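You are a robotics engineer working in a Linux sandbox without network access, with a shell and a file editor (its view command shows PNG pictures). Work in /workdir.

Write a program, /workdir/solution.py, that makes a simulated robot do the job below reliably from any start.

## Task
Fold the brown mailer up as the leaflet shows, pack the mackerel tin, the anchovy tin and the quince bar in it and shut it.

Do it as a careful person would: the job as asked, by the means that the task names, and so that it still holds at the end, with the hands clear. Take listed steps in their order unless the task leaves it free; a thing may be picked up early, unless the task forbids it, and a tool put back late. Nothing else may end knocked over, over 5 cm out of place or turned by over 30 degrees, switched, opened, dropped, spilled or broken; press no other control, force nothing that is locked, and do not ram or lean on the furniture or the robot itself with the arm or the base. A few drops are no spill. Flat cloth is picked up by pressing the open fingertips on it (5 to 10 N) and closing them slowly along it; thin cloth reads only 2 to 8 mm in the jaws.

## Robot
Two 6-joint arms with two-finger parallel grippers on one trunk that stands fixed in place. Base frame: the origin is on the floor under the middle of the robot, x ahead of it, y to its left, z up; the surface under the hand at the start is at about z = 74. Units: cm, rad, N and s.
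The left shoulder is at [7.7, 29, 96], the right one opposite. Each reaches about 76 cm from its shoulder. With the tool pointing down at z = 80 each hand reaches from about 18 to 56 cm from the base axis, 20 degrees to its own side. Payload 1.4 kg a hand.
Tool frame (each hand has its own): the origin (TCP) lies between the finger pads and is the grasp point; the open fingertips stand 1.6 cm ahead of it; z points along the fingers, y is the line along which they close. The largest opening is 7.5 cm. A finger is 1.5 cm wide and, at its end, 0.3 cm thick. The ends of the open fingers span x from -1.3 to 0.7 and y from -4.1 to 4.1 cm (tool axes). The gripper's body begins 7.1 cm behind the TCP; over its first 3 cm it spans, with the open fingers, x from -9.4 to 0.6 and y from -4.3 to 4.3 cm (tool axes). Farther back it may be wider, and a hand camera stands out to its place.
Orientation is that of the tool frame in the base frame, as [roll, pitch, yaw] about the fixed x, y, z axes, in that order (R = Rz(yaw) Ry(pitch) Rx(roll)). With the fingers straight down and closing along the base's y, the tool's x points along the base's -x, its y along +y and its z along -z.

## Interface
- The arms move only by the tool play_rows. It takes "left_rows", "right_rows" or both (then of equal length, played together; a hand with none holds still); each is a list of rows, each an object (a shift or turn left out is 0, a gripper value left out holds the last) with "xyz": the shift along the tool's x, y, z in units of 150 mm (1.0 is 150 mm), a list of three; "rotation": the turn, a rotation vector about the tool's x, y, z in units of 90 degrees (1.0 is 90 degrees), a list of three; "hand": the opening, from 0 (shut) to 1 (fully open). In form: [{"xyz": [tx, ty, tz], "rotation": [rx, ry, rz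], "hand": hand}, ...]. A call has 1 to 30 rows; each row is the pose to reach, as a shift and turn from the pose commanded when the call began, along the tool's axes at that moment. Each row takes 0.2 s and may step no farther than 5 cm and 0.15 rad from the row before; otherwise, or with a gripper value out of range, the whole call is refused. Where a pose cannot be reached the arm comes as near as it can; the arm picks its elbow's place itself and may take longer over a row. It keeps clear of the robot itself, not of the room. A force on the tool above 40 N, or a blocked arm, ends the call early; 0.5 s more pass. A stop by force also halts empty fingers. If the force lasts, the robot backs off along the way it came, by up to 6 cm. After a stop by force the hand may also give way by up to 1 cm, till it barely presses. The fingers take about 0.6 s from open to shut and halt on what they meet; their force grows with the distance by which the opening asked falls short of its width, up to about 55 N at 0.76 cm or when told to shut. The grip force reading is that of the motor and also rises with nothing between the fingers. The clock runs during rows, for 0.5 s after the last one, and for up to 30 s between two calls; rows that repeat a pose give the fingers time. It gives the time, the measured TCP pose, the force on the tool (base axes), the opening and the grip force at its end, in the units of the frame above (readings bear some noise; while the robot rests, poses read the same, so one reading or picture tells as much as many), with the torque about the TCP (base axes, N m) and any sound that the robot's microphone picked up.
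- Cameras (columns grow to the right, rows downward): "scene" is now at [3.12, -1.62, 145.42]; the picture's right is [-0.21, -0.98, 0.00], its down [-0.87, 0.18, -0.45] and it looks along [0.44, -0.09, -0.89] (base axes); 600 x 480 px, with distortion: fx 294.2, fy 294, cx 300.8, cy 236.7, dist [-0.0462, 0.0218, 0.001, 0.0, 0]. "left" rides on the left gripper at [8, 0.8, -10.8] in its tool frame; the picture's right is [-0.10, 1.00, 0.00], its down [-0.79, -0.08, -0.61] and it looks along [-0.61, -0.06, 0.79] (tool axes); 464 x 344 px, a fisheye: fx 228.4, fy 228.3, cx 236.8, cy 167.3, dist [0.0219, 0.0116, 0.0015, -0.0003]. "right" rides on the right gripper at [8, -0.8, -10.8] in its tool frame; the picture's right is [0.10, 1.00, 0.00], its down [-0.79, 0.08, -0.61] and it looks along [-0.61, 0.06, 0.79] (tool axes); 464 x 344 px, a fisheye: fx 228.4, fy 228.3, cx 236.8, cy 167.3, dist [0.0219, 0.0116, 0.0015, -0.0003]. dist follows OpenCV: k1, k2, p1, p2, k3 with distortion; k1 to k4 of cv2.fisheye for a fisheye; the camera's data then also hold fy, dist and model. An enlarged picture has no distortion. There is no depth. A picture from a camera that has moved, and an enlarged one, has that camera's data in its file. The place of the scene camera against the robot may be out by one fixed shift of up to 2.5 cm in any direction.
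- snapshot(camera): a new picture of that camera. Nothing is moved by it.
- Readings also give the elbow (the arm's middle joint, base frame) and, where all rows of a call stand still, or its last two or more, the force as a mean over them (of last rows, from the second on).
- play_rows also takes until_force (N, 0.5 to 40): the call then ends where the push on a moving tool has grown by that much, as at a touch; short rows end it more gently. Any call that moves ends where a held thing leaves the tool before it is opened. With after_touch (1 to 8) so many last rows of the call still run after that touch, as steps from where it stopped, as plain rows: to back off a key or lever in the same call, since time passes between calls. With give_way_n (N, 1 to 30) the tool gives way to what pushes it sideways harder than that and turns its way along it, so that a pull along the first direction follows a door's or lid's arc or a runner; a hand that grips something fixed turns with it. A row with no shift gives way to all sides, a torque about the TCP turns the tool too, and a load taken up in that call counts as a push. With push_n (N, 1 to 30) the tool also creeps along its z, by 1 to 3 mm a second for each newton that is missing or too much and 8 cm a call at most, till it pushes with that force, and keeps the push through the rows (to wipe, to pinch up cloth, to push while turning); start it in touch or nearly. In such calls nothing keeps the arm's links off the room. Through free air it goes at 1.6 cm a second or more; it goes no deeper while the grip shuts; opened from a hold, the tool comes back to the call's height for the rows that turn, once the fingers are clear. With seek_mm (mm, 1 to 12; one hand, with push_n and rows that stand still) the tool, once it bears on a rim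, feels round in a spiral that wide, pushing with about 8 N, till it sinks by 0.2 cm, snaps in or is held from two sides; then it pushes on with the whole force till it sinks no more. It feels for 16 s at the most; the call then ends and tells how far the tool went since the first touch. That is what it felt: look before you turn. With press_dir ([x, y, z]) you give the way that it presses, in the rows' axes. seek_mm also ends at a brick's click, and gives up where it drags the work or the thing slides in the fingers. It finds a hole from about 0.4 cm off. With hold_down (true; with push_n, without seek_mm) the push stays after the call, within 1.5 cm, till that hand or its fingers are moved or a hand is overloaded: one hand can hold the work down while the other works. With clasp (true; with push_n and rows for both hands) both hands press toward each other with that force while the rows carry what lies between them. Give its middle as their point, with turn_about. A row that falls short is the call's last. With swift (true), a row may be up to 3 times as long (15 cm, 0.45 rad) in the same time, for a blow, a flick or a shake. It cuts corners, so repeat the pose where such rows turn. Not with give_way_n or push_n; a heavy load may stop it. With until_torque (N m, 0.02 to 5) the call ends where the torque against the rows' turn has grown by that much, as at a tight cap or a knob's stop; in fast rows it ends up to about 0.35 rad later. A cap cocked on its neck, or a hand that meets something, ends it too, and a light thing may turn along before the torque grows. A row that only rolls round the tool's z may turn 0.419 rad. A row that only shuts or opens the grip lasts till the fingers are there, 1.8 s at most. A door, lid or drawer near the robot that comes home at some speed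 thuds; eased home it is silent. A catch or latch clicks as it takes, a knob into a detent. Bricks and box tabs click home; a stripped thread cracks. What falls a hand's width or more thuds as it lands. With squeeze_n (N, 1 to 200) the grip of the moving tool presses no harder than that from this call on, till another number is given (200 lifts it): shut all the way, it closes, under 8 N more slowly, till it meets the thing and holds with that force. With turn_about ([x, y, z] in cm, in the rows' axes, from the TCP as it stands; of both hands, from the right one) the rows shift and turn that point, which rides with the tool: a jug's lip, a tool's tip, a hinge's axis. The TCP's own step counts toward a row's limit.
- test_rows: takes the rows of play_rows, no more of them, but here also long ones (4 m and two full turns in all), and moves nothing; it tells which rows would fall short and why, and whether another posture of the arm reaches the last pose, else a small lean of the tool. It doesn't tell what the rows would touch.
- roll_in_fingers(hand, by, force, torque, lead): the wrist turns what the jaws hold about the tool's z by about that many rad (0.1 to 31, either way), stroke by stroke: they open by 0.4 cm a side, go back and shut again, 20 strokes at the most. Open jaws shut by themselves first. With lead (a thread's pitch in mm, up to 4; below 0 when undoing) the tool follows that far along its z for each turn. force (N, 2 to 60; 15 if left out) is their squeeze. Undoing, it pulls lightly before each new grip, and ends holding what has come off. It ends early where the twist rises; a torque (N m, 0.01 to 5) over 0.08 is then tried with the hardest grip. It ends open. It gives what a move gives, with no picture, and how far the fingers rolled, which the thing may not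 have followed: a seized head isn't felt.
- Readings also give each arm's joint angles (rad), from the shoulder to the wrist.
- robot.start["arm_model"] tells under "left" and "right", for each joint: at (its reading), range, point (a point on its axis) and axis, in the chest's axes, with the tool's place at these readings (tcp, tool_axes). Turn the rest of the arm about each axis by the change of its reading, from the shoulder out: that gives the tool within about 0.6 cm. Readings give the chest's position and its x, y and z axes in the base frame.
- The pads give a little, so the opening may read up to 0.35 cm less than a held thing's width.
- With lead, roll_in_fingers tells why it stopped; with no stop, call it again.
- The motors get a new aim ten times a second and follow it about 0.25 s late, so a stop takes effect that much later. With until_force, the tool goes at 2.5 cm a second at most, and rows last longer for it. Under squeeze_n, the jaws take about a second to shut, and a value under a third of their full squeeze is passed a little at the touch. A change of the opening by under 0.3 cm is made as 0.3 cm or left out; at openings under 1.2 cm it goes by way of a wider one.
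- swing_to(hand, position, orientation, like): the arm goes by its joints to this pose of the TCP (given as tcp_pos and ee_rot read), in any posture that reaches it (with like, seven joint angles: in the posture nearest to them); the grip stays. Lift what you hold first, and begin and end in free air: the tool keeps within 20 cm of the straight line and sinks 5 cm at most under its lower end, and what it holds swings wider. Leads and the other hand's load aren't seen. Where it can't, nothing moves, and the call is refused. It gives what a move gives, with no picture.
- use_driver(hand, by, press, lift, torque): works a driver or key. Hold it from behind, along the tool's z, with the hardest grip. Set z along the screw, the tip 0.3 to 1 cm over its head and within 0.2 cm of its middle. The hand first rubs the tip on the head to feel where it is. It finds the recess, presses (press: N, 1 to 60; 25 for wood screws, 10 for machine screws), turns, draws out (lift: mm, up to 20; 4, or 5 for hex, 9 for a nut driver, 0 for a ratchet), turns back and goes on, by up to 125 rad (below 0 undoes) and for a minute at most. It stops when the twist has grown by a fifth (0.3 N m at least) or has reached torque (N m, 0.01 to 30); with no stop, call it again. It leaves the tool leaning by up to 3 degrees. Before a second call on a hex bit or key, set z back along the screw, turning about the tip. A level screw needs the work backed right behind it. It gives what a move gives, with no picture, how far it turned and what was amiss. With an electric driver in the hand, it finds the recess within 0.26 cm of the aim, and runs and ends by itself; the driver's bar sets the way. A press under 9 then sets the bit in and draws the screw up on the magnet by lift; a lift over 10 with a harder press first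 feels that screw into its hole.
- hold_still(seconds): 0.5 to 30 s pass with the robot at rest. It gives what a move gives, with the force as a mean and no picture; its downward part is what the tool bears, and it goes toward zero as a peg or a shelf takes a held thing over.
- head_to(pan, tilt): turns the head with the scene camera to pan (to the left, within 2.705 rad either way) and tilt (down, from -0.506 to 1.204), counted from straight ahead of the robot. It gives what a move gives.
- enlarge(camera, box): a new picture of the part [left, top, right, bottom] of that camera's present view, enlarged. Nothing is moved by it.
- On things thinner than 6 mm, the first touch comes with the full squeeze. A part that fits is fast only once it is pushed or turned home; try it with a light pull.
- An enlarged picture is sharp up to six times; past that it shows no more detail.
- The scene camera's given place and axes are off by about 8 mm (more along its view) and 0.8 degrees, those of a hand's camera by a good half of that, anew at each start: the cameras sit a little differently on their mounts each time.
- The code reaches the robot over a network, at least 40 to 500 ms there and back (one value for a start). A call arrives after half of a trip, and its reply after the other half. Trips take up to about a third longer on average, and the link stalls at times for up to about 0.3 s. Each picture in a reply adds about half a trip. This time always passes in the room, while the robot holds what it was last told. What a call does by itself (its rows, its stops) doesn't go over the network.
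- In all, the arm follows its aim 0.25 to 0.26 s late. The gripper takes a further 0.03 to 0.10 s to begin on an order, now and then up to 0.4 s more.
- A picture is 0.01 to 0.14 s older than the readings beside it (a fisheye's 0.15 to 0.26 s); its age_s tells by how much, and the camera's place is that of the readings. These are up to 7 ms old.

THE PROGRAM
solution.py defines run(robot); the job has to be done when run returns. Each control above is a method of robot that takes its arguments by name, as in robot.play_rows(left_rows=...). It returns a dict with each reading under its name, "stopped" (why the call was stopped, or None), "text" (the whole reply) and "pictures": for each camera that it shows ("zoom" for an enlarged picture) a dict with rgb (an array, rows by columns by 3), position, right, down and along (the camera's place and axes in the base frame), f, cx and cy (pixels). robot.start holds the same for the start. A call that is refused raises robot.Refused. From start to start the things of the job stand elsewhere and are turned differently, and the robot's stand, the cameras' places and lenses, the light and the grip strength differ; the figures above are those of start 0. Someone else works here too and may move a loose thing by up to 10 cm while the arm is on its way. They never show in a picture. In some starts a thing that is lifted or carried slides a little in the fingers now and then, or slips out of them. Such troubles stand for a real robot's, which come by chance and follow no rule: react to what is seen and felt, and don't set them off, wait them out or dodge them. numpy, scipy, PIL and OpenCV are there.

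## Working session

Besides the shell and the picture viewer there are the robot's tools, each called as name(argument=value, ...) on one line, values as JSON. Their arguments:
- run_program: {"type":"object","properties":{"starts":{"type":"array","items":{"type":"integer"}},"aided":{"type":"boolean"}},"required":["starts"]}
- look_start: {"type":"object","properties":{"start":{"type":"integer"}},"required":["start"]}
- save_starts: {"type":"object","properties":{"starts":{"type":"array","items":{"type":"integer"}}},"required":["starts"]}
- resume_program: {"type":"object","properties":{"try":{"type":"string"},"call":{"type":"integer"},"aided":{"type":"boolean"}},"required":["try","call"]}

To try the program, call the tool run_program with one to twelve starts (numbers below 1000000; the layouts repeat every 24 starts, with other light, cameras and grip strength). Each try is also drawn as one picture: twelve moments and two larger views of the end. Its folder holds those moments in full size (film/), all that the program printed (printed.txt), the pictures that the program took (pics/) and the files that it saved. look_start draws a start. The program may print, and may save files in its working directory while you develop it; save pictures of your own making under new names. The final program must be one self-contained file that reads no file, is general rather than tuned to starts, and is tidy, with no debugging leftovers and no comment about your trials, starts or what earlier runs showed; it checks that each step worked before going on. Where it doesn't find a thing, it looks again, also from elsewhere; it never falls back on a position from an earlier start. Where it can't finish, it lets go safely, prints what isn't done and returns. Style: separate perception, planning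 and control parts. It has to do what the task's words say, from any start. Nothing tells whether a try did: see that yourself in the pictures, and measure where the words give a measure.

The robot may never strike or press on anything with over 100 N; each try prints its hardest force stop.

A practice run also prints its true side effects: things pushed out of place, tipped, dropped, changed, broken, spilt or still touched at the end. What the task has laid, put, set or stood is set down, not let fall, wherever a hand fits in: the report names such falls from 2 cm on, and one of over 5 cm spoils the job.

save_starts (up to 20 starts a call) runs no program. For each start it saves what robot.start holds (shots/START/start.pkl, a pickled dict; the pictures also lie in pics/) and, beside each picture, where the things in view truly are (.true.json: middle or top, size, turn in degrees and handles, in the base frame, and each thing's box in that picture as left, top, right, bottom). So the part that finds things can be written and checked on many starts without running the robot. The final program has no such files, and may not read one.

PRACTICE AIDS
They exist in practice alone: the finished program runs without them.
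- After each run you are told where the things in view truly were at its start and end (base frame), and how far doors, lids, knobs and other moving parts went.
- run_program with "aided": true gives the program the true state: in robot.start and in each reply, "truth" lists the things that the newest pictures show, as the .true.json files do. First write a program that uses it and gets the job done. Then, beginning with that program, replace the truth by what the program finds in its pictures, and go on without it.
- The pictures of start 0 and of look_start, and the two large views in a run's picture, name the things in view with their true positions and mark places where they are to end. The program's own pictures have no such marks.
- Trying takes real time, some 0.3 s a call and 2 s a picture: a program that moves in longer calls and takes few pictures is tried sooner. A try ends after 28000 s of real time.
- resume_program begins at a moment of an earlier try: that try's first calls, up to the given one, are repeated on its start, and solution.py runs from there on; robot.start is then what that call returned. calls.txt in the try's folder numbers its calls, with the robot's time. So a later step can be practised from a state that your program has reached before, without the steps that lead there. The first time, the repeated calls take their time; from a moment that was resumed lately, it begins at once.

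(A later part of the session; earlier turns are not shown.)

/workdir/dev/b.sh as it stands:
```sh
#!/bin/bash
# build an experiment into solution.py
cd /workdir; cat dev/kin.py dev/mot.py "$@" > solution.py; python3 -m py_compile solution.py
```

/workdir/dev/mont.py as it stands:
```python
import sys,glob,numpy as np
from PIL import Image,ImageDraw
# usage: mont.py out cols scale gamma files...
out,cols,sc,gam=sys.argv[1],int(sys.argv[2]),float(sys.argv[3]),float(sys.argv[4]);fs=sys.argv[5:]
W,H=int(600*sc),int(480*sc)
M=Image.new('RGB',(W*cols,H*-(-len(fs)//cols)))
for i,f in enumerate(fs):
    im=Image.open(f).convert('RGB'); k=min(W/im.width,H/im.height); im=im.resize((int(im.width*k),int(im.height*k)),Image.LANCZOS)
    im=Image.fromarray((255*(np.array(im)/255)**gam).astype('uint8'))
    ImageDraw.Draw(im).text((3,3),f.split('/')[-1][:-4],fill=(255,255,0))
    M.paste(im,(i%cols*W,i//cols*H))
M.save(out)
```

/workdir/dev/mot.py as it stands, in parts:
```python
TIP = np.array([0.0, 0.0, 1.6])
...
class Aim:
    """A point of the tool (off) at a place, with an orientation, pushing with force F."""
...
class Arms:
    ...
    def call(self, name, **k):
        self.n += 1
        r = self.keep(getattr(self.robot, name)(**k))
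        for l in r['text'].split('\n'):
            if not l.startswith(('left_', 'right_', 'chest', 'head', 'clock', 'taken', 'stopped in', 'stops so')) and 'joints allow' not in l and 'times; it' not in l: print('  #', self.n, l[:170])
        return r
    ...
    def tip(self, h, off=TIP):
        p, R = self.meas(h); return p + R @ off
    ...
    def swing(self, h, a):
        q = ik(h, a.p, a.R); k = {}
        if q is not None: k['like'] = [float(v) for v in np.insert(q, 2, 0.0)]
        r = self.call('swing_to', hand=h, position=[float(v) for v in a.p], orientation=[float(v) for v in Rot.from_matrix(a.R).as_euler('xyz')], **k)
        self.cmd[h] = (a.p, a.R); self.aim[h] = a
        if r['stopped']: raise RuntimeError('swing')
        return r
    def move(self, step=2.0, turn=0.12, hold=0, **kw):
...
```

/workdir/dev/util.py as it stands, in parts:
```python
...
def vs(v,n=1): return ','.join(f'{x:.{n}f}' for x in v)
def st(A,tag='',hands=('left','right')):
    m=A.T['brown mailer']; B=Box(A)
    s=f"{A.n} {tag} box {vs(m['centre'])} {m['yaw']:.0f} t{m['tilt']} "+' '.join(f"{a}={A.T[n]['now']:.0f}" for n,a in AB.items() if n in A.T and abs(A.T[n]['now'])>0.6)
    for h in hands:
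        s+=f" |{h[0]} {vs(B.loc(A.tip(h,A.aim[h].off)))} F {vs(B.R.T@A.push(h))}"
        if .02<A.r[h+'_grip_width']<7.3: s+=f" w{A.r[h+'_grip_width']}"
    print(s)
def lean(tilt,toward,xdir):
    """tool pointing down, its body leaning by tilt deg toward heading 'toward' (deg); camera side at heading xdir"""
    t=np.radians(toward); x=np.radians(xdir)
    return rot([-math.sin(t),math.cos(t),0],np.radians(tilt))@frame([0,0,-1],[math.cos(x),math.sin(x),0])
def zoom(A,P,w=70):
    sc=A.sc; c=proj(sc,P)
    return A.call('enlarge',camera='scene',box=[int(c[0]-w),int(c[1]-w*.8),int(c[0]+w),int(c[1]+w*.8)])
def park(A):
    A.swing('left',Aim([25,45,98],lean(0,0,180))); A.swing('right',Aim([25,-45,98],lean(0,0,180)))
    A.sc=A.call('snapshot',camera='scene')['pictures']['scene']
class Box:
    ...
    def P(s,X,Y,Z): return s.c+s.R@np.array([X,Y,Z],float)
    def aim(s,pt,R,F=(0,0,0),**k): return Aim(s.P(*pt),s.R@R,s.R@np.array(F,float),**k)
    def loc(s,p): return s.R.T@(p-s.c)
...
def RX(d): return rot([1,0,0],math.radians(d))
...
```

```bash
cd /workdir
cat > dev/e2.py <<'E'
def run(robot):
    A=Arms(robot); park(A)
    RL=lean(30,100,110)
    A.swing('left',Aim([39,4,80],RL))
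    A.move(left=Aim([39,4,76],RL,g=0),squeeze_n=10)
    A.move(left=Aim([39,4,74.5],RL,[0,0,-5]),step=0.7)
    A.move(left=Aim(A.tip('left'),RL,[0,0,-20]),step=0.7); hold=A.aim['left']
    B=Box(A); R=lean(35,0,-90); N=5; off=TIP
    A.move(right=B.aim((27,0,8),R,g=0),step=4)
    A.call('snapshot',camera='scene')
    f=lambda X,Z,F=(0,0,0):B.aim((X,0,Z),R,F,off=off)
    A.move(right=f(25,3),step=4); A.move(right=f(25,0,(0,0,-2)),step=.7); z0=B.loc(A.tip('right',off))[2]
    A.move(right=f(23.8,z0,(-N,0,-1)),step=.7); st(A,'',['right']); x0=B.loc(A.tip('right',off))[0]
    A.move(right=[f(x0-Z*Z/22,z0+Z,(-N,0,1)) for Z in (.2,.8,1.5,2.2,3,4,5)],step=3); st(A,'up',['right'])
    A.move(right=[f(19,4,(-2,0,0))],step=1); st(A,'under',['right'])
    arc=lambda a,r=5:f(10.33+r*math.cos(math.radians(a))+.4*math.sin(math.radians(a)),z0+r*math.sin(math.radians(a)))
    for a in (20,30,45,60,90,120,150):
        A.move(right=[arc(b) for b in range(15,a+1,15)]+[arc(a)],step=1.5); st(A,a,['right'])
        if a==90: zoom(A,B.P(10,0,5))
        A.move(right=[arc(b) for b in range(a,14,-15)]+[f(18,1.2)],step=1.5); st(A,'rel',[])
    A.call('hold_still',seconds=20); st(A,'20s',[])
    zoom(A,B.P(10,0,5))
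E
dev/b.sh dev/util.py dev/e2.py
```

```text
(no output)
```

run_program(starts=[4], aided=true)

```text
start 4: the program ran to its end; ended at 74 s after 31 calls; force stops 0; side effects: prize box is still touched; picture: runs/016_start4/film.png
truly, at the start (base frame, cm): brown mailer middle [41.0, 2.1, 74.1], turned -90.0 degrees; mackerel tin middle [31.1, 48.3, 75.0], turned -151.0 degrees; brown mailer inside top [41.4, 2.1, 74.3], turned -90.0 degrees; anchovy tin middle [63.3, 25.9, 74.9], turned 11.0 degrees; quince bar middle [45.6, -37.4, 74.9], turned 110.0 degrees; brown mailer right front ear middle [31.6, -10.7, 74.1], turned to -0.0 degrees (shut 90.0, open 0.0); brown mailer left front ear middle [31.7, 15.0, 74.1], turned to -0.0 degrees (shut 90.0, open 0.0); brown mailer front wall middle [31.5, 2.1, 74.1], turned to 0.0 degrees (shut 90.0, open 0.0); brown mailer left outer wall middle [41.1, 15.6, 74.1], turned to 0.0 degrees (shut 90.0, open 0.0); brown mailer left wall top middle [41.1, 19.1, 74.1], turned to 0.0 degrees (shut 90.0, open 0.0); brown mailer right outer wall middle [41.0, -11.4, 74.1], turned to 0.0 degrees (shut 90.0, open 0.0); brown mailer left inner wall middle [41.1, 22.5, 74.1], turned to 0.0 degrees (shut 90.0, open 0.0); brown mailer right wall top middle [41.0, -14.9, 74.1], turned to 0.0 degrees (shut 90.0, open 0.0); brown mailer right inner wall middle [41.0, -18.3, 74.1], turned to 0.0 degrees (shut 90.0, open 0.0); brown mailer left back ear middle [50.5, 14.9, 74.1], turned to 0.0 degrees (shut 90.0, open 0.0); brown mailer right back ear middle [50.4, -10.8, 74.1], turned to 0.0 degrees (shut 90.0, open 0.0)
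truly, at the end (base frame, cm): brown mailer middle [40.7, 1.9, 74.1], turned -90.0 degrees; mackerel tin middle [31.1, 48.3, 75.0], turned -151.0 degrees; brown mailer inside top [41.1, 1.9, 74.3], turned -90.0 degrees; anchovy tin middle [63.3, 25.9, 74.9], turned 11.0 degrees; quince bar middle [45.6, -37.4, 74.9], turned 110.0 degrees; brown mailer right wall top middle [40.8, -15.1, 74.2], turned to -0.0 degrees (shut 90.0, open 0.0); brown mailer right inner wall middle [40.8, -18.5, 74.2], turned to -0.0 degrees (shut 90.0, open 0.0); brown mailer right outer wall middle [40.8, -11.6, 74.2], turned to 0.0 degrees (shut 90.0, open 0.0); brown mailer front wall middle [31.2, 1.9, 74.2], turned to 0.0 degrees (shut 90.0, open 0.0); brown mailer left outer wall middle [40.7, 15.4, 74.2], turned to 0.0 degrees (shut 90.0, open 0.0); brown mailer right back ear middle [50.2, -10.9, 74.2], turned to 0.0 degrees (shut 90.0, open 0.0); brown mailer right front ear middle [31.3, -11.0, 74.2], turned to 0.0 degrees (shut 90.0, open 0.0); brown mailer back wall middle [50.3, 1.9, 74.2], turned to 0.0 degrees (shut 90.0, open 0.0); brown mailer left front ear middle [31.3, 14.7, 74.2], turned to 0.0 degrees (shut 90.0, open 0.0); brown mailer left wall top middle [40.7, 18.9, 74.2], turned to -0.0 degrees (shut 90.0, open 0.0); brown mailer left back ear middle [50.1, 14.8, 74.2], turned to 0.0 degrees (shut 90.0, open 0.0)
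truly, parts that move: brown mailer right front ear turns from 90 (shut) to 0 (open) degrees: -0 at the start, -0 to -0 on the way, 0 at the end; brown mailer left front ear turns from 90 (shut) to 0 (open) degrees: -0 at the start, -0 to -0 on the way, 0 at the end; brown mailer front wall turns from 90 (shut) to 0 (open) degrees: 0 at the start, 0 to 0 on the way, 0 at the end; brown mailer left outer wall turns from 90 (shut) to 0 (open) degrees: 0 at the start, 0 to 0 on the way, 0 at the end; brown mailer left wall top turns from 90 (shut) to 0 (open) degrees: 0 at the start, 0 to 0 on the way, -0 at the end; brown mailer right outer wall turns from 90 (shut) to 0 (open) degrees: 0 at the start, 0 to 0 on the way, 0 at the end; brown mailer left inner wall turns from 90 (shut) to 0 (open) degrees: 0 at the start, 0 to 0 on the way, -0 at the end; brown mailer right wall top turns from 90 (shut) to 0 (open) degrees: 0 at the start, 0 to 0 on the way, -0 at the end
12  box 40.7,1.9,74.1 -90 t0  |r 23.3,-0.1,0.8 F -3.9,-0.2,-1.6
13 up box 40.7,1.9,74.1 -90 t0  |r 20.4,-0.4,5.9 F -0.2,-0.2,0.9
14 under box 40.7,1.9,74.1 -90 t0  |r 18.3,0.2,4.9 F -1.4,-0.2,-2.5
15 20 box 40.7,1.9,74.1 -90 t0  |r 15.2,0.2,2.5 F -0.7,-0.3,-1.7
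16 rel box 40.7,1.9,74.1 -90 t0 
17 30 box 40.7,1.9,74.1 -90 t0  |r 15.3,-0.4,2.4 F -0.9,-0.1,-1.4
18 rel box 40.7,1.9,74.1 -90 t0 
19 45 box 40.7,1.9,74.1 -90 t0  |r 14.2,-0.4,3.4 F 0.8,-0.1,0.6
20 rel box 40.7,1.9,74.1 -90 t0 
21 60 box 40.7,1.9,74.1 -90 t0  |r 13.3,-0.5,4.0 F 1.0,-0.4,0.8
22 rel box 40.7,1.9,74.1 -90 t0 
23 90 box 40.7,1.9,74.1 -90 t0  |r 10.8,-0.4,4.9 F 0.5,0.1,0.3
25 rel box 40.7,1.9,74.1 -90 t0 
26 120 box 40.7,1.9,74.1 -90 t0  |r 8.2,-0.3,5.2 F 0.0,-0.4,-1.0
27 rel box 40.7,1.9,74.1 -90 t0 
28 150 box 40.7,1.9,74.1 -90 t0  |r 6.4,-0.3,3.4 F -0.9,-0.0,-1.7
29 rel box 40.7,1.9,74.1 -90 t0 
30 20s box 40.7,1.9,74.1 -90 t0
```

```bash
cd /workdir; cat > dev/e2.py <<'E'
def run(robot):
    A=Arms(robot); park(A)
    RL=lean(30,100,110)
    A.swing('left',Aim([39,4,80],RL))
    A.move(left=Aim([39,4,76],RL,g=0),squeeze_n=10)
    A.move(left=Aim([39,4,74.5],RL,[0,0,-5]),step=0.7)
    A.move(left=Aim(A.tip('left'),RL,[0,0,-20]),step=0.7); hold=A.aim['left']
    B=Box(A); R=lean(35,0,-90); N=5; off=TIP
    A.move(right=B.aim((27,0,8),R,g=0),step=4)
    A.call('snapshot',camera='scene')
    f=lambda X,Z,F=(0,0,0):B.aim((X,0,Z),R,F,off=off)
    pic=lambda:A.call('enlarge',camera='right',box=[190,100,270,160])
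    A.move(right=f(25,3),step=4); A.move(right=f(25,0,(0,0,-2)),step=.7); z0=B.loc(A.tip('right',off))[2]
    st(A,'',['right']); pic()
    A.move(right=f(23.8,z0,(-N,0,-1)),step=.7); st(A,'',['right']); x0=B.loc(A.tip('right',off))[0]
    pic()
    for Z in (0,.15,.3,.45,.6,.8):
        A.move(right=f(x0,z0+Z,(-N,0,1 if Z else 0))); st(A,Z,['right']); pic()
E
dev/b.sh dev/util.py dev/e2.py
```

```text
(no output)
```

run_program(starts=[4], aided=true)

```text
start 4: the program ran to its end; ended at 28 s after 26 calls; force stops 0; side effects: prize box is still touched; picture: runs/017_start4/film.png
truly, at the start (base frame, cm): brown mailer middle [41.0, 2.1, 74.1], turned -90.0 degrees; mackerel tin middle [31.1, 48.3, 75.0], turned -151.0 degrees; brown mailer inside top [41.4, 2.1, 74.3], turned -90.0 degrees; anchovy tin middle [63.3, 25.9, 74.9], turned 11.0 degrees; quince bar middle [45.6, -37.4, 74.9], turned 110.0 degrees; brown mailer right front ear middle [31.6, -10.7, 74.1], turned to -0.0 degrees (shut 90.0, open 0.0); brown mailer left front ear middle [31.7, 15.0, 74.1], turned to -0.0 degrees (shut 90.0, open 0.0); brown mailer front wall middle [31.5, 2.1, 74.1], turned to 0.0 degrees (shut 90.0, open 0.0); brown mailer left outer wall middle [41.1, 15.6, 74.1], turned to 0.0 degrees (shut 90.0, open 0.0); brown mailer left wall top middle [41.1, 19.1, 74.1], turned to 0.0 degrees (shut 90.0, open 0.0); brown mailer right outer wall middle [41.0, -11.4, 74.1], turned to 0.0 degrees (shut 90.0, open 0.0); brown mailer left inner wall middle [41.1, 22.5, 74.1], turned to 0.0 degrees (shut 90.0, open 0.0); brown mailer right wall top middle [41.0, -14.9, 74.1], turned to 0.0 degrees (shut 90.0, open 0.0); brown mailer right inner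 wall middle [41.0, -18.3, 74.1], turned to 0.0 degrees (shut 90.0, open 0.0); brown mailer left back ear middle [50.5, 14.9, 74.1], turned to 0.0 degrees (shut 90.0, open 0.0); brown mailer right back ear middle [50.4, -10.8, 74.1], turned to 0.0 degrees (shut 90.0, open 0.0)
truly, at the end (base frame, cm): brown mailer middle [40.7, 1.9, 74.1], turned -90.0 degrees; mackerel tin middle [31.1, 48.3, 75.0], turned -151.0 degrees; brown mailer inside top [41.1, 1.9, 74.3], turned -90.0 degrees; anchovy tin middle [63.3, 25.9, 74.9], turned 11.0 degrees; quince bar middle [45.6, -37.4, 74.9], turned 110.0 degrees; brown mailer right inner wall middle [40.8, -18.5, 74.2], turned to 0.0 degrees (shut 90.0, open 0.0); brown mailer right wall top middle [40.8, -15.1, 74.2], turned to -0.0 degrees (shut 90.0, open 0.0); brown mailer front wall middle [31.2, 1.9, 74.2], turned to 0.0 degrees (shut 90.0, open 0.0); brown mailer right outer wall middle [40.8, -11.6, 74.2], turned to 0.0 degrees (shut 90.0, open 0.0); brown mailer left outer wall middle [40.7, 15.4, 74.2], turned to 0.0 degrees (shut 90.0, open 0.0); brown mailer back wall middle [50.3, 1.9, 74.2], turned to 0.0 degrees (shut 90.0, open 0.0); brown mailer left front ear middle [31.3, 14.7, 74.2], turned to 0.0 degrees (shut 90.0, open 0.0); brown mailer right front ear middle [31.3, -11.0, 74.2], turned to 0.0 degrees (shut 90.0, open 0.0); brown mailer left wall top middle [40.7, 18.9, 74.2], turned to -0.0 degrees (shut 90.0, open 0.0); brown mailer right back ear middle [50.2, -10.9, 74.2], turned to 0.0 degrees (shut 90.0, open 0.0); brown mailer left back ear middle [50.1, 14.8, 74.2], turned to 0.0 degrees (shut 90.0, open 0.0)
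truly, parts that move: brown mailer right front ear turns from 90 (shut) to 0 (open) degrees: -0 at the start, -0 to -0 on the way, 0 at the end; brown mailer left front ear turns from 90 (shut) to 0 (open) degrees: -0 at the start, -0 to -0 on the way, 0 at the end; brown mailer front wall turns from 90 (shut) to 0 (open) degrees: 0 at the start, 0 to 0 on the way, 0 at the end; brown mailer left outer wall turns from 90 (shut) to 0 (open) degrees: 0 at the start, 0 to 0 on the way, 0 at the end; brown mailer left wall top turns from 90 (shut) to 0 (open) degrees: 0 at the start, 0 to 0 on the way, -0 at the end; brown mailer right outer wall turns from 90 (shut) to 0 (open) degrees: 0 at the start, 0 to 0 on the way, 0 at the end; brown mailer left inner wall turns from 90 (shut) to 0 (open) degrees: 0 at the start, 0 to 0 on the way, -0 at the end; brown mailer right wall top turns from 90 (shut) to 0 (open) degrees: 0 at the start, 0 to 0 on the way, -0 at the end
11  box 40.7,1.9,74.1 -90 t0  |r 25.2,-0.1,0.5 F -1.3,0.2,-3.3
13  box 40.7,1.9,74.1 -90 t0  |r 23.3,-0.1,0.8 F -4.0,-0.1,-1.8
15 0 box 40.7,1.9,74.1 -90 t0  |r 23.2,-0.1,0.8 F -5.6,-0.2,-2.8
17 0.15 box 40.7,1.9,74.1 -90 t0  |r 21.7,-0.3,1.4 F -0.9,0.2,0.9
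19 0.3 box 40.7,1.9,74.1 -90 t0  |r 21.6,-0.4,1.4 F -0.5,0.1,1.0
21 0.45 box 40.7,1.9,74.1 -90 t0  |r 21.6,-0.4,1.5 F -0.2,-0.0,1.4
23 0.6 box 40.7,1.9,74.1 -90 t0  |r 21.5,-0.5,1.6 F -0.1,0.2,1.6
25 0.8 box 40.7,1.9,74.1 -90 t0  |r 21.5,-0.4,1.8 F 0.1,-0.1,1.7
```

```bash
cd /workdir; python3 dev/mont.py tmp/a.png 4 0.7 0.6 $(ls -d runs/* | tail -1)/pics/*zoom.png
```

```text
(no output)
```

View /workdir/tmp/a.png

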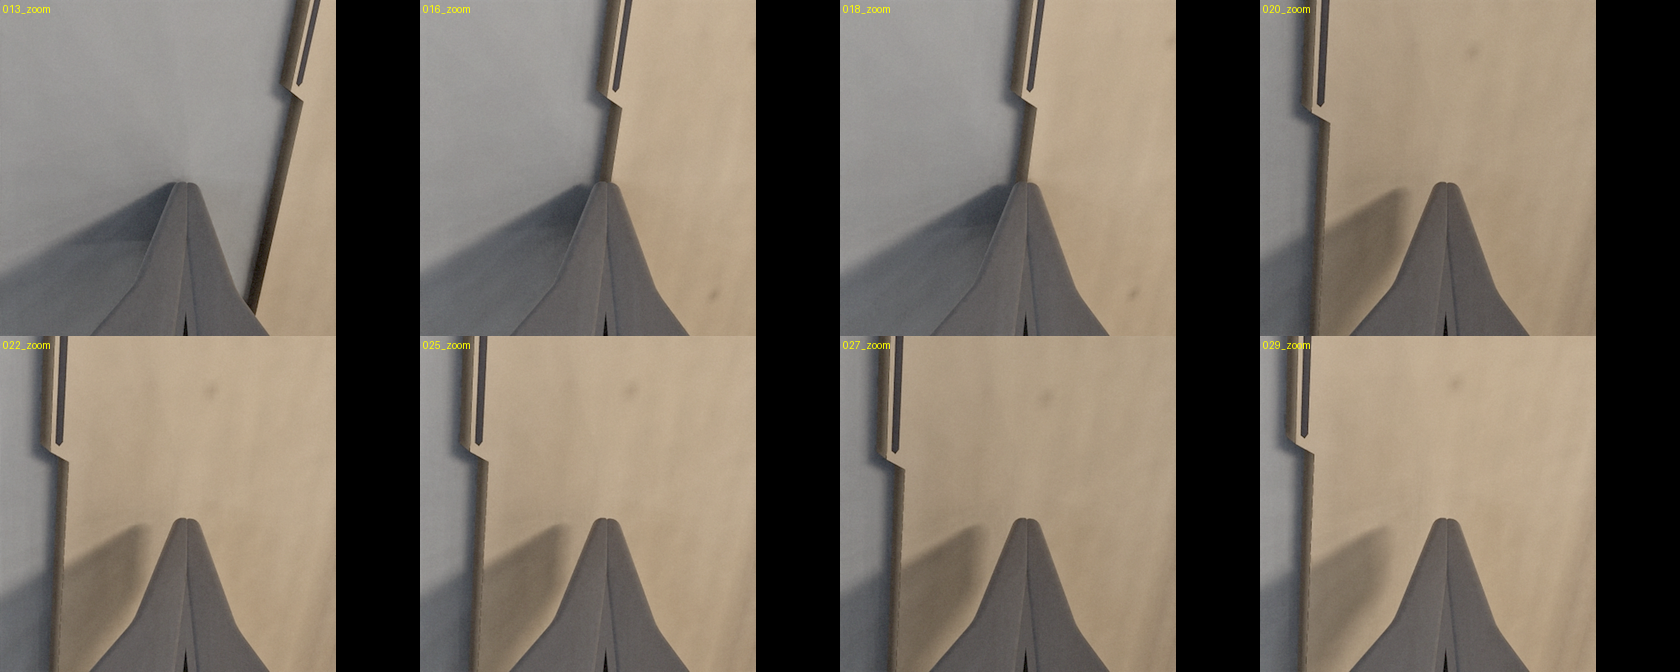

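```bash
cd /workdir
cat > dev/e2.py <<'E'
def run(robot):
    A=Arms(robot); park(A)
    RL=lean(35,90,100)
    A.swing('left',Aim([39,4,80],RL))
    A.move(left=Aim([39,4,76],RL,g=0),squeeze_n=10)
    A.move(left=Aim([39,4,74.5],RL,[0,0,-5]),step=0.7)
    A.move(left=Aim(A.tip('left'),RL,[0,0,-20]),step=0.7); hold=A.aim['left']
    B=Box(A)
    A.move(right=B.aim((27,0,8),lean(15,0,-90),g=0),step=4)
    A.call('snapshot',camera='scene')
    for tl,N in ((0,5),(5,5),(10,5),(15,5),(20,5),(-5,5),(5,3),(5,8),(5,5)):
        R=lean(tl,0,-90)
        f=lambda X,Z,F=(0,0,0):B.aim((X,0,Z),R,F)
        A.move(right=[f(25,3),f(24.8,1),f(24.8,0,(0,0,-2))],step=1.5); z0=B.loc(A.tip('right'))[2]
        A.move(right=f(23.8,z0,(-N,0,-2)),step=.7); x0,_,z1=B.loc(A.tip('right'))
        A.move(right=[f(x0-Z*Z/26,z0+Z,(-N,0,1)) for Z in (.2,.8,1.5,2.2,3)],step=3); st(A,(tl,N,vs([z0,z1,x0])),['right'])
        A.move(right=f(26,3),step=3)
    A.move(right=[f(26,8),B.aim((8,-14,8),RX(5)@lean(25,0,0))],step=4)
    for tl,N in ((0,6),(8,6),(4,10),(4,6)):
        R=RX(tl)@lean(25,0,0)
        f=lambda Y,Z,F=(0,0,0):B.aim((7,Y,Z),R,F)
        A.move(right=[f(-14.5,3),f(-14,1),f(-14,0,(0,0,-2))],step=1.5); z0=B.loc(A.tip('right'))[2]
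        A.move(right=f(-13,z0,(0,N,-2)),step=.7); _,x0,z1=B.loc(A.tip('right'))
        A.move(right=[f(x0+Z*Z/12,z0+Z,(0,N,2)) for Z in (.2,.8,1.5,2.2)],step=3); st(A,(tl,N,vs([z0,z1,x0])),['right'])
        A.move(right=f(-14.5,3),step=3); st(A,'off',[])
        if A.T['front wall']['now']>1.5: break
E
dev/b.sh dev/util.py dev/e2.py
```

```text
(no output)
```

run_program(starts=[4], aided=true)

```text
start 4: the program ran to its end; ended at 108 s after 62 calls; force stops 0; side effects: prize box is still touched; picture: runs/018_start4/film.png
truly, at the start (base frame, cm): brown mailer middle [41.0, 2.1, 74.1], turned -90.0 degrees; mackerel tin middle [31.1, 48.3, 75.0], turned -151.0 degrees; brown mailer inside top [41.4, 2.1, 74.3], turned -90.0 degrees; anchovy tin middle [63.3, 25.9, 74.9], turned 11.0 degrees; quince bar middle [45.6, -37.4, 74.9], turned 110.0 degrees; brown mailer right front ear middle [31.6, -10.7, 74.1], turned to -0.0 degrees (shut 90.0, open 0.0); brown mailer left front ear middle [31.7, 15.0, 74.1], turned to -0.0 degrees (shut 90.0, open 0.0); brown mailer front wall middle [31.5, 2.1, 74.1], turned to 0.0 degrees (shut 90.0, open 0.0); brown mailer left outer wall middle [41.1, 15.6, 74.1], turned to 0.0 degrees (shut 90.0, open 0.0); brown mailer left wall top middle [41.1, 19.1, 74.1], turned to 0.0 degrees (shut 90.0, open 0.0); brown mailer right outer wall middle [41.0, -11.4, 74.1], turned to 0.0 degrees (shut 90.0, open 0.0); brown mailer left inner wall middle [41.1, 22.5, 74.1], turned to 0.0 degrees (shut 90.0, open 0.0); brown mailer right wall top middle [41.0, -14.9, 74.1], turned to 0.0 degrees (shut 90.0, open 0.0); brown mailer right inner wall middle [41.0, -18.3, 74.1], turned to 0.0 degrees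 (shut 90.0, open 0.0); brown mailer left back ear middle [50.5, 14.9, 74.1], turned to 0.0 degrees (shut 90.0, open 0.0); brown mailer right back ear middle [50.4, -10.8, 74.1], turned to 0.0 degrees (shut 90.0, open 0.0)
truly, at the end (base frame, cm): brown mailer middle [41.2, 2.3, 74.1], turned -87.0 degrees; mackerel tin middle [31.1, 48.3, 75.0], turned -151.0 degrees; brown mailer inside top [41.6, 2.3, 74.3], turned -87.0 degrees; anchovy tin middle [63.3, 25.9, 74.9], turned 11.0 degrees; quince bar middle [45.6, -37.4, 74.9], turned 110.0 degrees; brown mailer right front ear middle [32.6, -11.1, 74.2], turned to 0.0 degrees (shut 90.0, open 0.0); brown mailer front wall middle [31.7, 1.7, 74.1], turned to 0.0 degrees (shut 90.0, open 0.0); brown mailer left outer wall middle [40.4, 15.7, 74.2], turned to 0.0 degrees (shut 90.0, open 0.0); brown mailer back wall middle [50.7, 2.8, 74.2], turned to 0.0 degrees (shut 90.0, open 0.0); brown mailer left front ear middle [31.0, 14.5, 74.2], turned to 0.0 degrees (shut 90.0, open 0.0); brown mailer left wall top middle [40.2, 19.2, 74.2], turned to -0.0 degrees (shut 90.0, open 0.0); brown mailer left back ear middle [49.8, 15.7, 74.2], turned to 0.0 degrees (shut 90.0, open 0.0); brown mailer left inner wall middle [40.0, 22.6, 74.2], turned to -0.0 degrees (shut 90.0, open 0.0); brown mailer right outer wall middle [42.0, -11.2, 74.2], turned to 0.0 degrees (shut 90.0, open 0.0); brown mailer right wall top middle [42.2, -14.7, 74.2], turned to 0.2 degrees (shut 90.0, open 0.0); brown mailer right back ear middle [51.4, -10.0, 74.2], turned to 0.1 degrees (shut 90.0, open 0.0)
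truly, parts that move: brown mailer right front ear turns from 90 (shut) to 0 (open) degrees: -0 at the start, -0 to -0 on the way, 0 at the end; brown mailer left front ear turns from 90 (shut) to 0 (open) degrees: -0 at the start, -0 to -0 on the way, 0 at the end; brown mailer front wall turns from 90 (shut) to 0 (open) degrees: 0 at the start, 0 to 0.5 on the way, 0 at the end; brown mailer left outer wall turns from 90 (shut) to 0 (open) degrees: 0 at the start, 0 to 0.1 on the way, 0 at the end; brown mailer left wall top turns from 90 (shut) to 0 (open) degrees: 0 at the start, 0 to 0 on the way, -0 at the end; brown mailer right outer wall turns from 90 (shut) to 0 (open) degrees: 0 at the start, 0 to 7.2 on the way, 0 at the end; brown mailer left inner wall turns from 90 (shut) to 0 (open) degrees: 0 at the start, 0 to 0 on the way, -0 at the end; brown mailer right wall top turns from 90 (shut) to 0 (open) degrees: 0 at the start, 0 to 11.7 on the way, 0.2 at the end
12 (0, 5, '-0.0,0.0,23.2') box 40.5,1.9,74.1 -90 t0 ro=5 rt=6 ri=6 |r 22.9,-0.1,2.6 F -4.6,0.0,2.7
16 (5, 5, '0.0,0.1,23.2') box 40.5,1.9,74.1 -90 t0 ro=6 rt=6 ri=6 |r 22.8,-0.0,2.8 F -4.6,0.4,1.4
20 (10, 5, '0.1,0.2,23.2') box 40.5,1.9,74.1 -90 t0 ro=6 rt=5 ri=5 |r 22.9,-0.2,2.8 F -4.4,0.0,1.2
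24 (15, 5, '0.2,0.3,23.2') box 40.5,1.9,74.1 -90 t0 ro=6 rt=6 ri=6 |r 22.8,0.1,3.0 F -4.5,-0.3,0.9
28 (20, 5, '0.3,0.4,23.2') box 40.5,2.0,74.1 -90 t0  |r 20.9,-0.4,3.5 F 0.2,0.4,2.4
32 (-5, 5, '0.1,-0.0,23.2') box 40.5,2.0,74.1 -90 t0 ro=6 rt=6 ri=6 |r 23.0,0.1,2.7 F -4.5,-0.2,2.9
36 (5, 3, '0.2,0.1,23.3') box 40.5,2.0,74.1 -90 t0 ro=7 rt=5 ri=4 |r 23.0,-0.2,2.8 F -2.6,0.2,2.2
40 (5, 8, '0.1,0.1,23.1') box 40.5,2.0,74.1 -90 t0 ro=2 rt=12 ri=11 |r 22.6,-0.0,3.0 F -7.1,0.0,0.9
44 (5, 5, '0.0,0.1,23.2') box 40.5,2.0,74.1 -90 t0 ro=6 rt=6 ri=6 |r 22.9,0.0,2.8 F -4.4,-0.2,1.5
49 (0, 6, '0.2,0.4,-12.7') box 41.0,2.2,74.1 -87 t0  |r 5.2,-9.0,4.1 F 0.6,0.5,1.1
50 off box 41.0,2.2,74.1 -87 t0 
53 (8, 6, '0.2,0.3,-12.2') box 41.2,2.3,74.1 -87 t0  |r 5.2,-8.6,4.4 F 1.6,-1.0,3.4
54 off box 41.2,2.3,74.1 -87 t0 
57 (4, 10, '0.2,2.8,-6.6') box 41.2,2.3,74.1 -87 t0  |r 5.6,0.8,6.0 F 1.0,-1.6,3.4
58 off box 41.2,2.3,74.1 -87 t0 
61 (4, 6, '0.2,1.4,-9.6') box 41.2,2.3,74.1 -87 t0  |r 5.7,-5.4,4.2 F 1.2,-1.7,4.4
62 off box 41.2,2.3,74.1 -87 t0
```

```bash
cd /workdir
cat > dev/e2.py <<'E'
def run(robot):
    A=Arms(robot); park(A)
    RL=lean(35,90,100)
    A.swing('left',Aim([39,6,80],RL))
    A.move(left=Aim([39,6,76],RL,g=0),squeeze_n=10)
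    A.move(left=Aim([39,6,74.5],RL,[0,0,-5]),step=0.7)
    A.move(left=Aim(A.tip('left'),RL,[0,0,-15]),step=0.7); hold=A.aim['left']
    B=Box(A); R=lean(5,0,-90); N=4
    A.move(right=B.aim((27,0,8),R,g=0),step=4)
    A.call('snapshot',camera='scene')
    f=lambda X,Z,F=(0,0,0),tl=5:B.aim((X,0,Z),lean(tl,0,-90),F)
    A.move(right=[f(25,3),f(24.8,1),f(24.8,0,(0,0,-2))],step=1.5); z0=B.loc(A.tip('right'))[2]
    A.move(right=f(23.8,z0,(-N,0,-2)),step=.7); x0,_,z1=B.loc(A.tip('right'))
    A.move(right=[f(x0-Z*Z/22,z0+Z,(-N,0,1),5+max(0,Z-1)*8) for Z in (.2,.8,1.5,2.2,3,4,5,6)],step=3); st(A,'up',['right'])
    A.move(right=[f(19,4,(-2,0,0),45)],step=1); st(A,'under',['right'])
    arc=lambda a,r=5:f(10.33+r*math.cos(math.radians(a))+.4*math.sin(math.radians(a)),z0+.5+r*math.sin(math.radians(a)),tl=50)
    for a in (20,30,45,60,90,120):
        A.move(right=[arc(b) for b in range(15,a+1,15)]+[arc(a)],step=1.5); st(A,a,['right'])
        if a==90: zoom(A,B.P(10,0,5))
        A.move(right=[arc(b) for b in range(a,14,-15)]+[f(21,1.2,tl=50)],step=1.5); st(A,'rel',[])
    A.call('hold_still',seconds=20); st(A,'20s',[])
    zoom(A,B.P(10,0,5))
E
dev/b.sh dev/util.py dev/e2.py
```

```text
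(no output)
```

run_program(starts=[4], aided=true)

```text
start 4: the program ran to its end; ended at 71 s after 28 calls; force stops 0; side effects: prize box is still touched; picture: runs/019_start4/film.png
truly, at the start (base frame, cm): brown mailer middle [41.0, 2.1, 74.1], turned -90.0 degrees; mackerel tin middle [31.1, 48.3, 75.0], turned -151.0 degrees; brown mailer inside top [41.4, 2.1, 74.3], turned -90.0 degrees; anchovy tin middle [63.3, 25.9, 74.9], turned 11.0 degrees; quince bar middle [45.6, -37.4, 74.9], turned 110.0 degrees; brown mailer right front ear middle [31.6, -10.7, 74.1], turned to -0.0 degrees (shut 90.0, open 0.0); brown mailer left front ear middle [31.7, 15.0, 74.1], turned to -0.0 degrees (shut 90.0, open 0.0); brown mailer front wall middle [31.5, 2.1, 74.1], turned to 0.0 degrees (shut 90.0, open 0.0); brown mailer left outer wall middle [41.1, 15.6, 74.1], turned to 0.0 degrees (shut 90.0, open 0.0); brown mailer left wall top middle [41.1, 19.1, 74.1], turned to 0.0 degrees (shut 90.0, open 0.0); brown mailer right outer wall middle [41.0, -11.4, 74.1], turned to 0.0 degrees (shut 90.0, open 0.0); brown mailer left inner wall middle [41.1, 22.5, 74.1], turned to 0.0 degrees (shut 90.0, open 0.0); brown mailer right wall top middle [41.0, -14.9, 74.1], turned to 0.0 degrees (shut 90.0, open 0.0); brown mailer right inner wall middle [41.0, -18.3, 74.1], turned to 0.0 degrees (shut 90.0, open 0.0); brown mailer left back ear middle [50.5, 14.9, 74.1], turned to 0.0 degrees (shut 90.0, open 0.0); brown mailer right back ear middle [50.4, -10.8, 74.1], turned to 0.0 degrees (shut 90.0, open 0.0)
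truly, at the end (base frame, cm): brown mailer middle [40.6, 2.4, 74.1], turned -90.0 degrees; mackerel tin middle [31.1, 48.3, 75.0], turned -151.0 degrees; brown mailer inside top [41.0, 2.4, 74.3], turned -90.0 degrees; anchovy tin middle [63.3, 25.9, 74.9], turned 11.0 degrees; quince bar middle [45.6, -37.4, 74.9], turned 110.0 degrees; brown mailer right inner wall middle [40.6, -18.0, 74.2], turned to 0.1 degrees (shut 90.0, open 0.0); brown mailer right wall top middle [40.6, -14.6, 74.2], turned to -0.1 degrees (shut 90.0, open 0.0); brown mailer left outer wall middle [40.6, 15.9, 74.2], turned to 0.0 degrees (shut 90.0, open 0.0); brown mailer right outer wall middle [40.6, -11.1, 74.2], turned to 0.0 degrees (shut 90.0, open 0.0); brown mailer front wall middle [31.1, 2.4, 74.2], turned to 0.0 degrees (shut 90.0, open 0.0); brown mailer back wall middle [50.1, 2.4, 74.1], turned to 0.0 degrees (shut 90.0, open 0.0); brown mailer left front ear middle [31.2, 15.3, 74.2], turned to 0.0 degrees (shut 90.0, open 0.0); brown mailer left wall top middle [40.6, 19.4, 74.2], turned to -0.0 degrees (shut 90.0, open 0.0); brown mailer left back ear middle [50.0, 15.3, 74.2], turned to 0.0 degrees (shut 90.0, open 0.0); brown mailer right front ear middle [31.1, -10.4, 74.2], turned to 0.0 degrees (shut 90.0, open 0.0); brown mailer right back ear middle [50.0, -10.4, 74.2], turned to 0.0 degrees (shut 90.0, open 0.0)
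truly, parts that move: brown mailer right front ear turns from 90 (shut) to 0 (open) degrees: -0 at the start, -0 to -0 on the way, 0 at the end; brown mailer left front ear turns from 90 (shut) to 0 (open) degrees: -0 at the start, -0 to -0 on the way, 0 at the end; brown mailer front wall turns from 90 (shut) to 0 (open) degrees: 0 at the start, 0 to 0 on the way, 0 at the end; brown mailer left outer wall turns from 90 (shut) to 0 (open) degrees: 0 at the start, 0 to 0 on the way, 0 at the end; brown mailer left wall top turns from 90 (shut) to 0 (open) degrees: 0 at the start, 0 to 0 on the way, -0 at the end; brown mailer right outer wall turns from 90 (shut) to 0 (open) degrees: 0 at the start, 0 to 0 on the way, 0 at the end; brown mailer left inner wall turns from 90 (shut) to 0 (open) degrees: 0 at the start, 0 to 0 on the way, 0 at the end; brown mailer right wall top turns from 90 (shut) to 0 (open) degrees: 0 at the start, -0.1 to 0.1 on the way, -0.1 at the end
12 up box 40.6,2.0,74.1 -90 t0  |r 20.1,-0.3,7.3 F 0.4,0.3,0.7
13 under box 40.6,2.0,74.1 -90 t0  |r 18.5,0.2,5.0 F -1.7,-0.1,-2.0
14 20 box 40.6,2.0,74.1 -90 t0  |r 15.4,0.3,2.3 F -1.3,0.2,-0.2
15 rel box 40.6,2.0,74.1 -90 t0 
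16 30 box 40.6,2.1,74.1 -90 t0  |r 15.0,0.1,2.5 F 0.1,0.1,0.4
17 rel box 40.6,2.1,74.1 -90 t0 
18 45 box 40.6,2.2,74.1 -90 t0  |r 14.4,0.1,3.4 F 0.5,-0.1,0.5
19 rel box 40.6,2.2,74.1 -90 t0 
20 60 box 40.6,2.3,74.1 -90 t0  |r 13.7,0.1,4.6 F -1.2,0.4,-0.7
21 rel box 40.6,2.3,74.1 -90 t0 
22 90 box 40.6,2.4,74.1 -90 t0  |r 11.3,-0.2,5.1 F -0.6,0.3,-0.5
24 rel box 40.6,2.4,74.1 -90 t0 
25 120 box 40.6,2.4,74.1 -90 t0  |r 8.6,0.1,5.1 F -0.7,0.1,-0.8
26 rel box 40.6,2.4,74.1 -90 t0 
27 20s box 40.6,2.4,74.1 -90 t0
```

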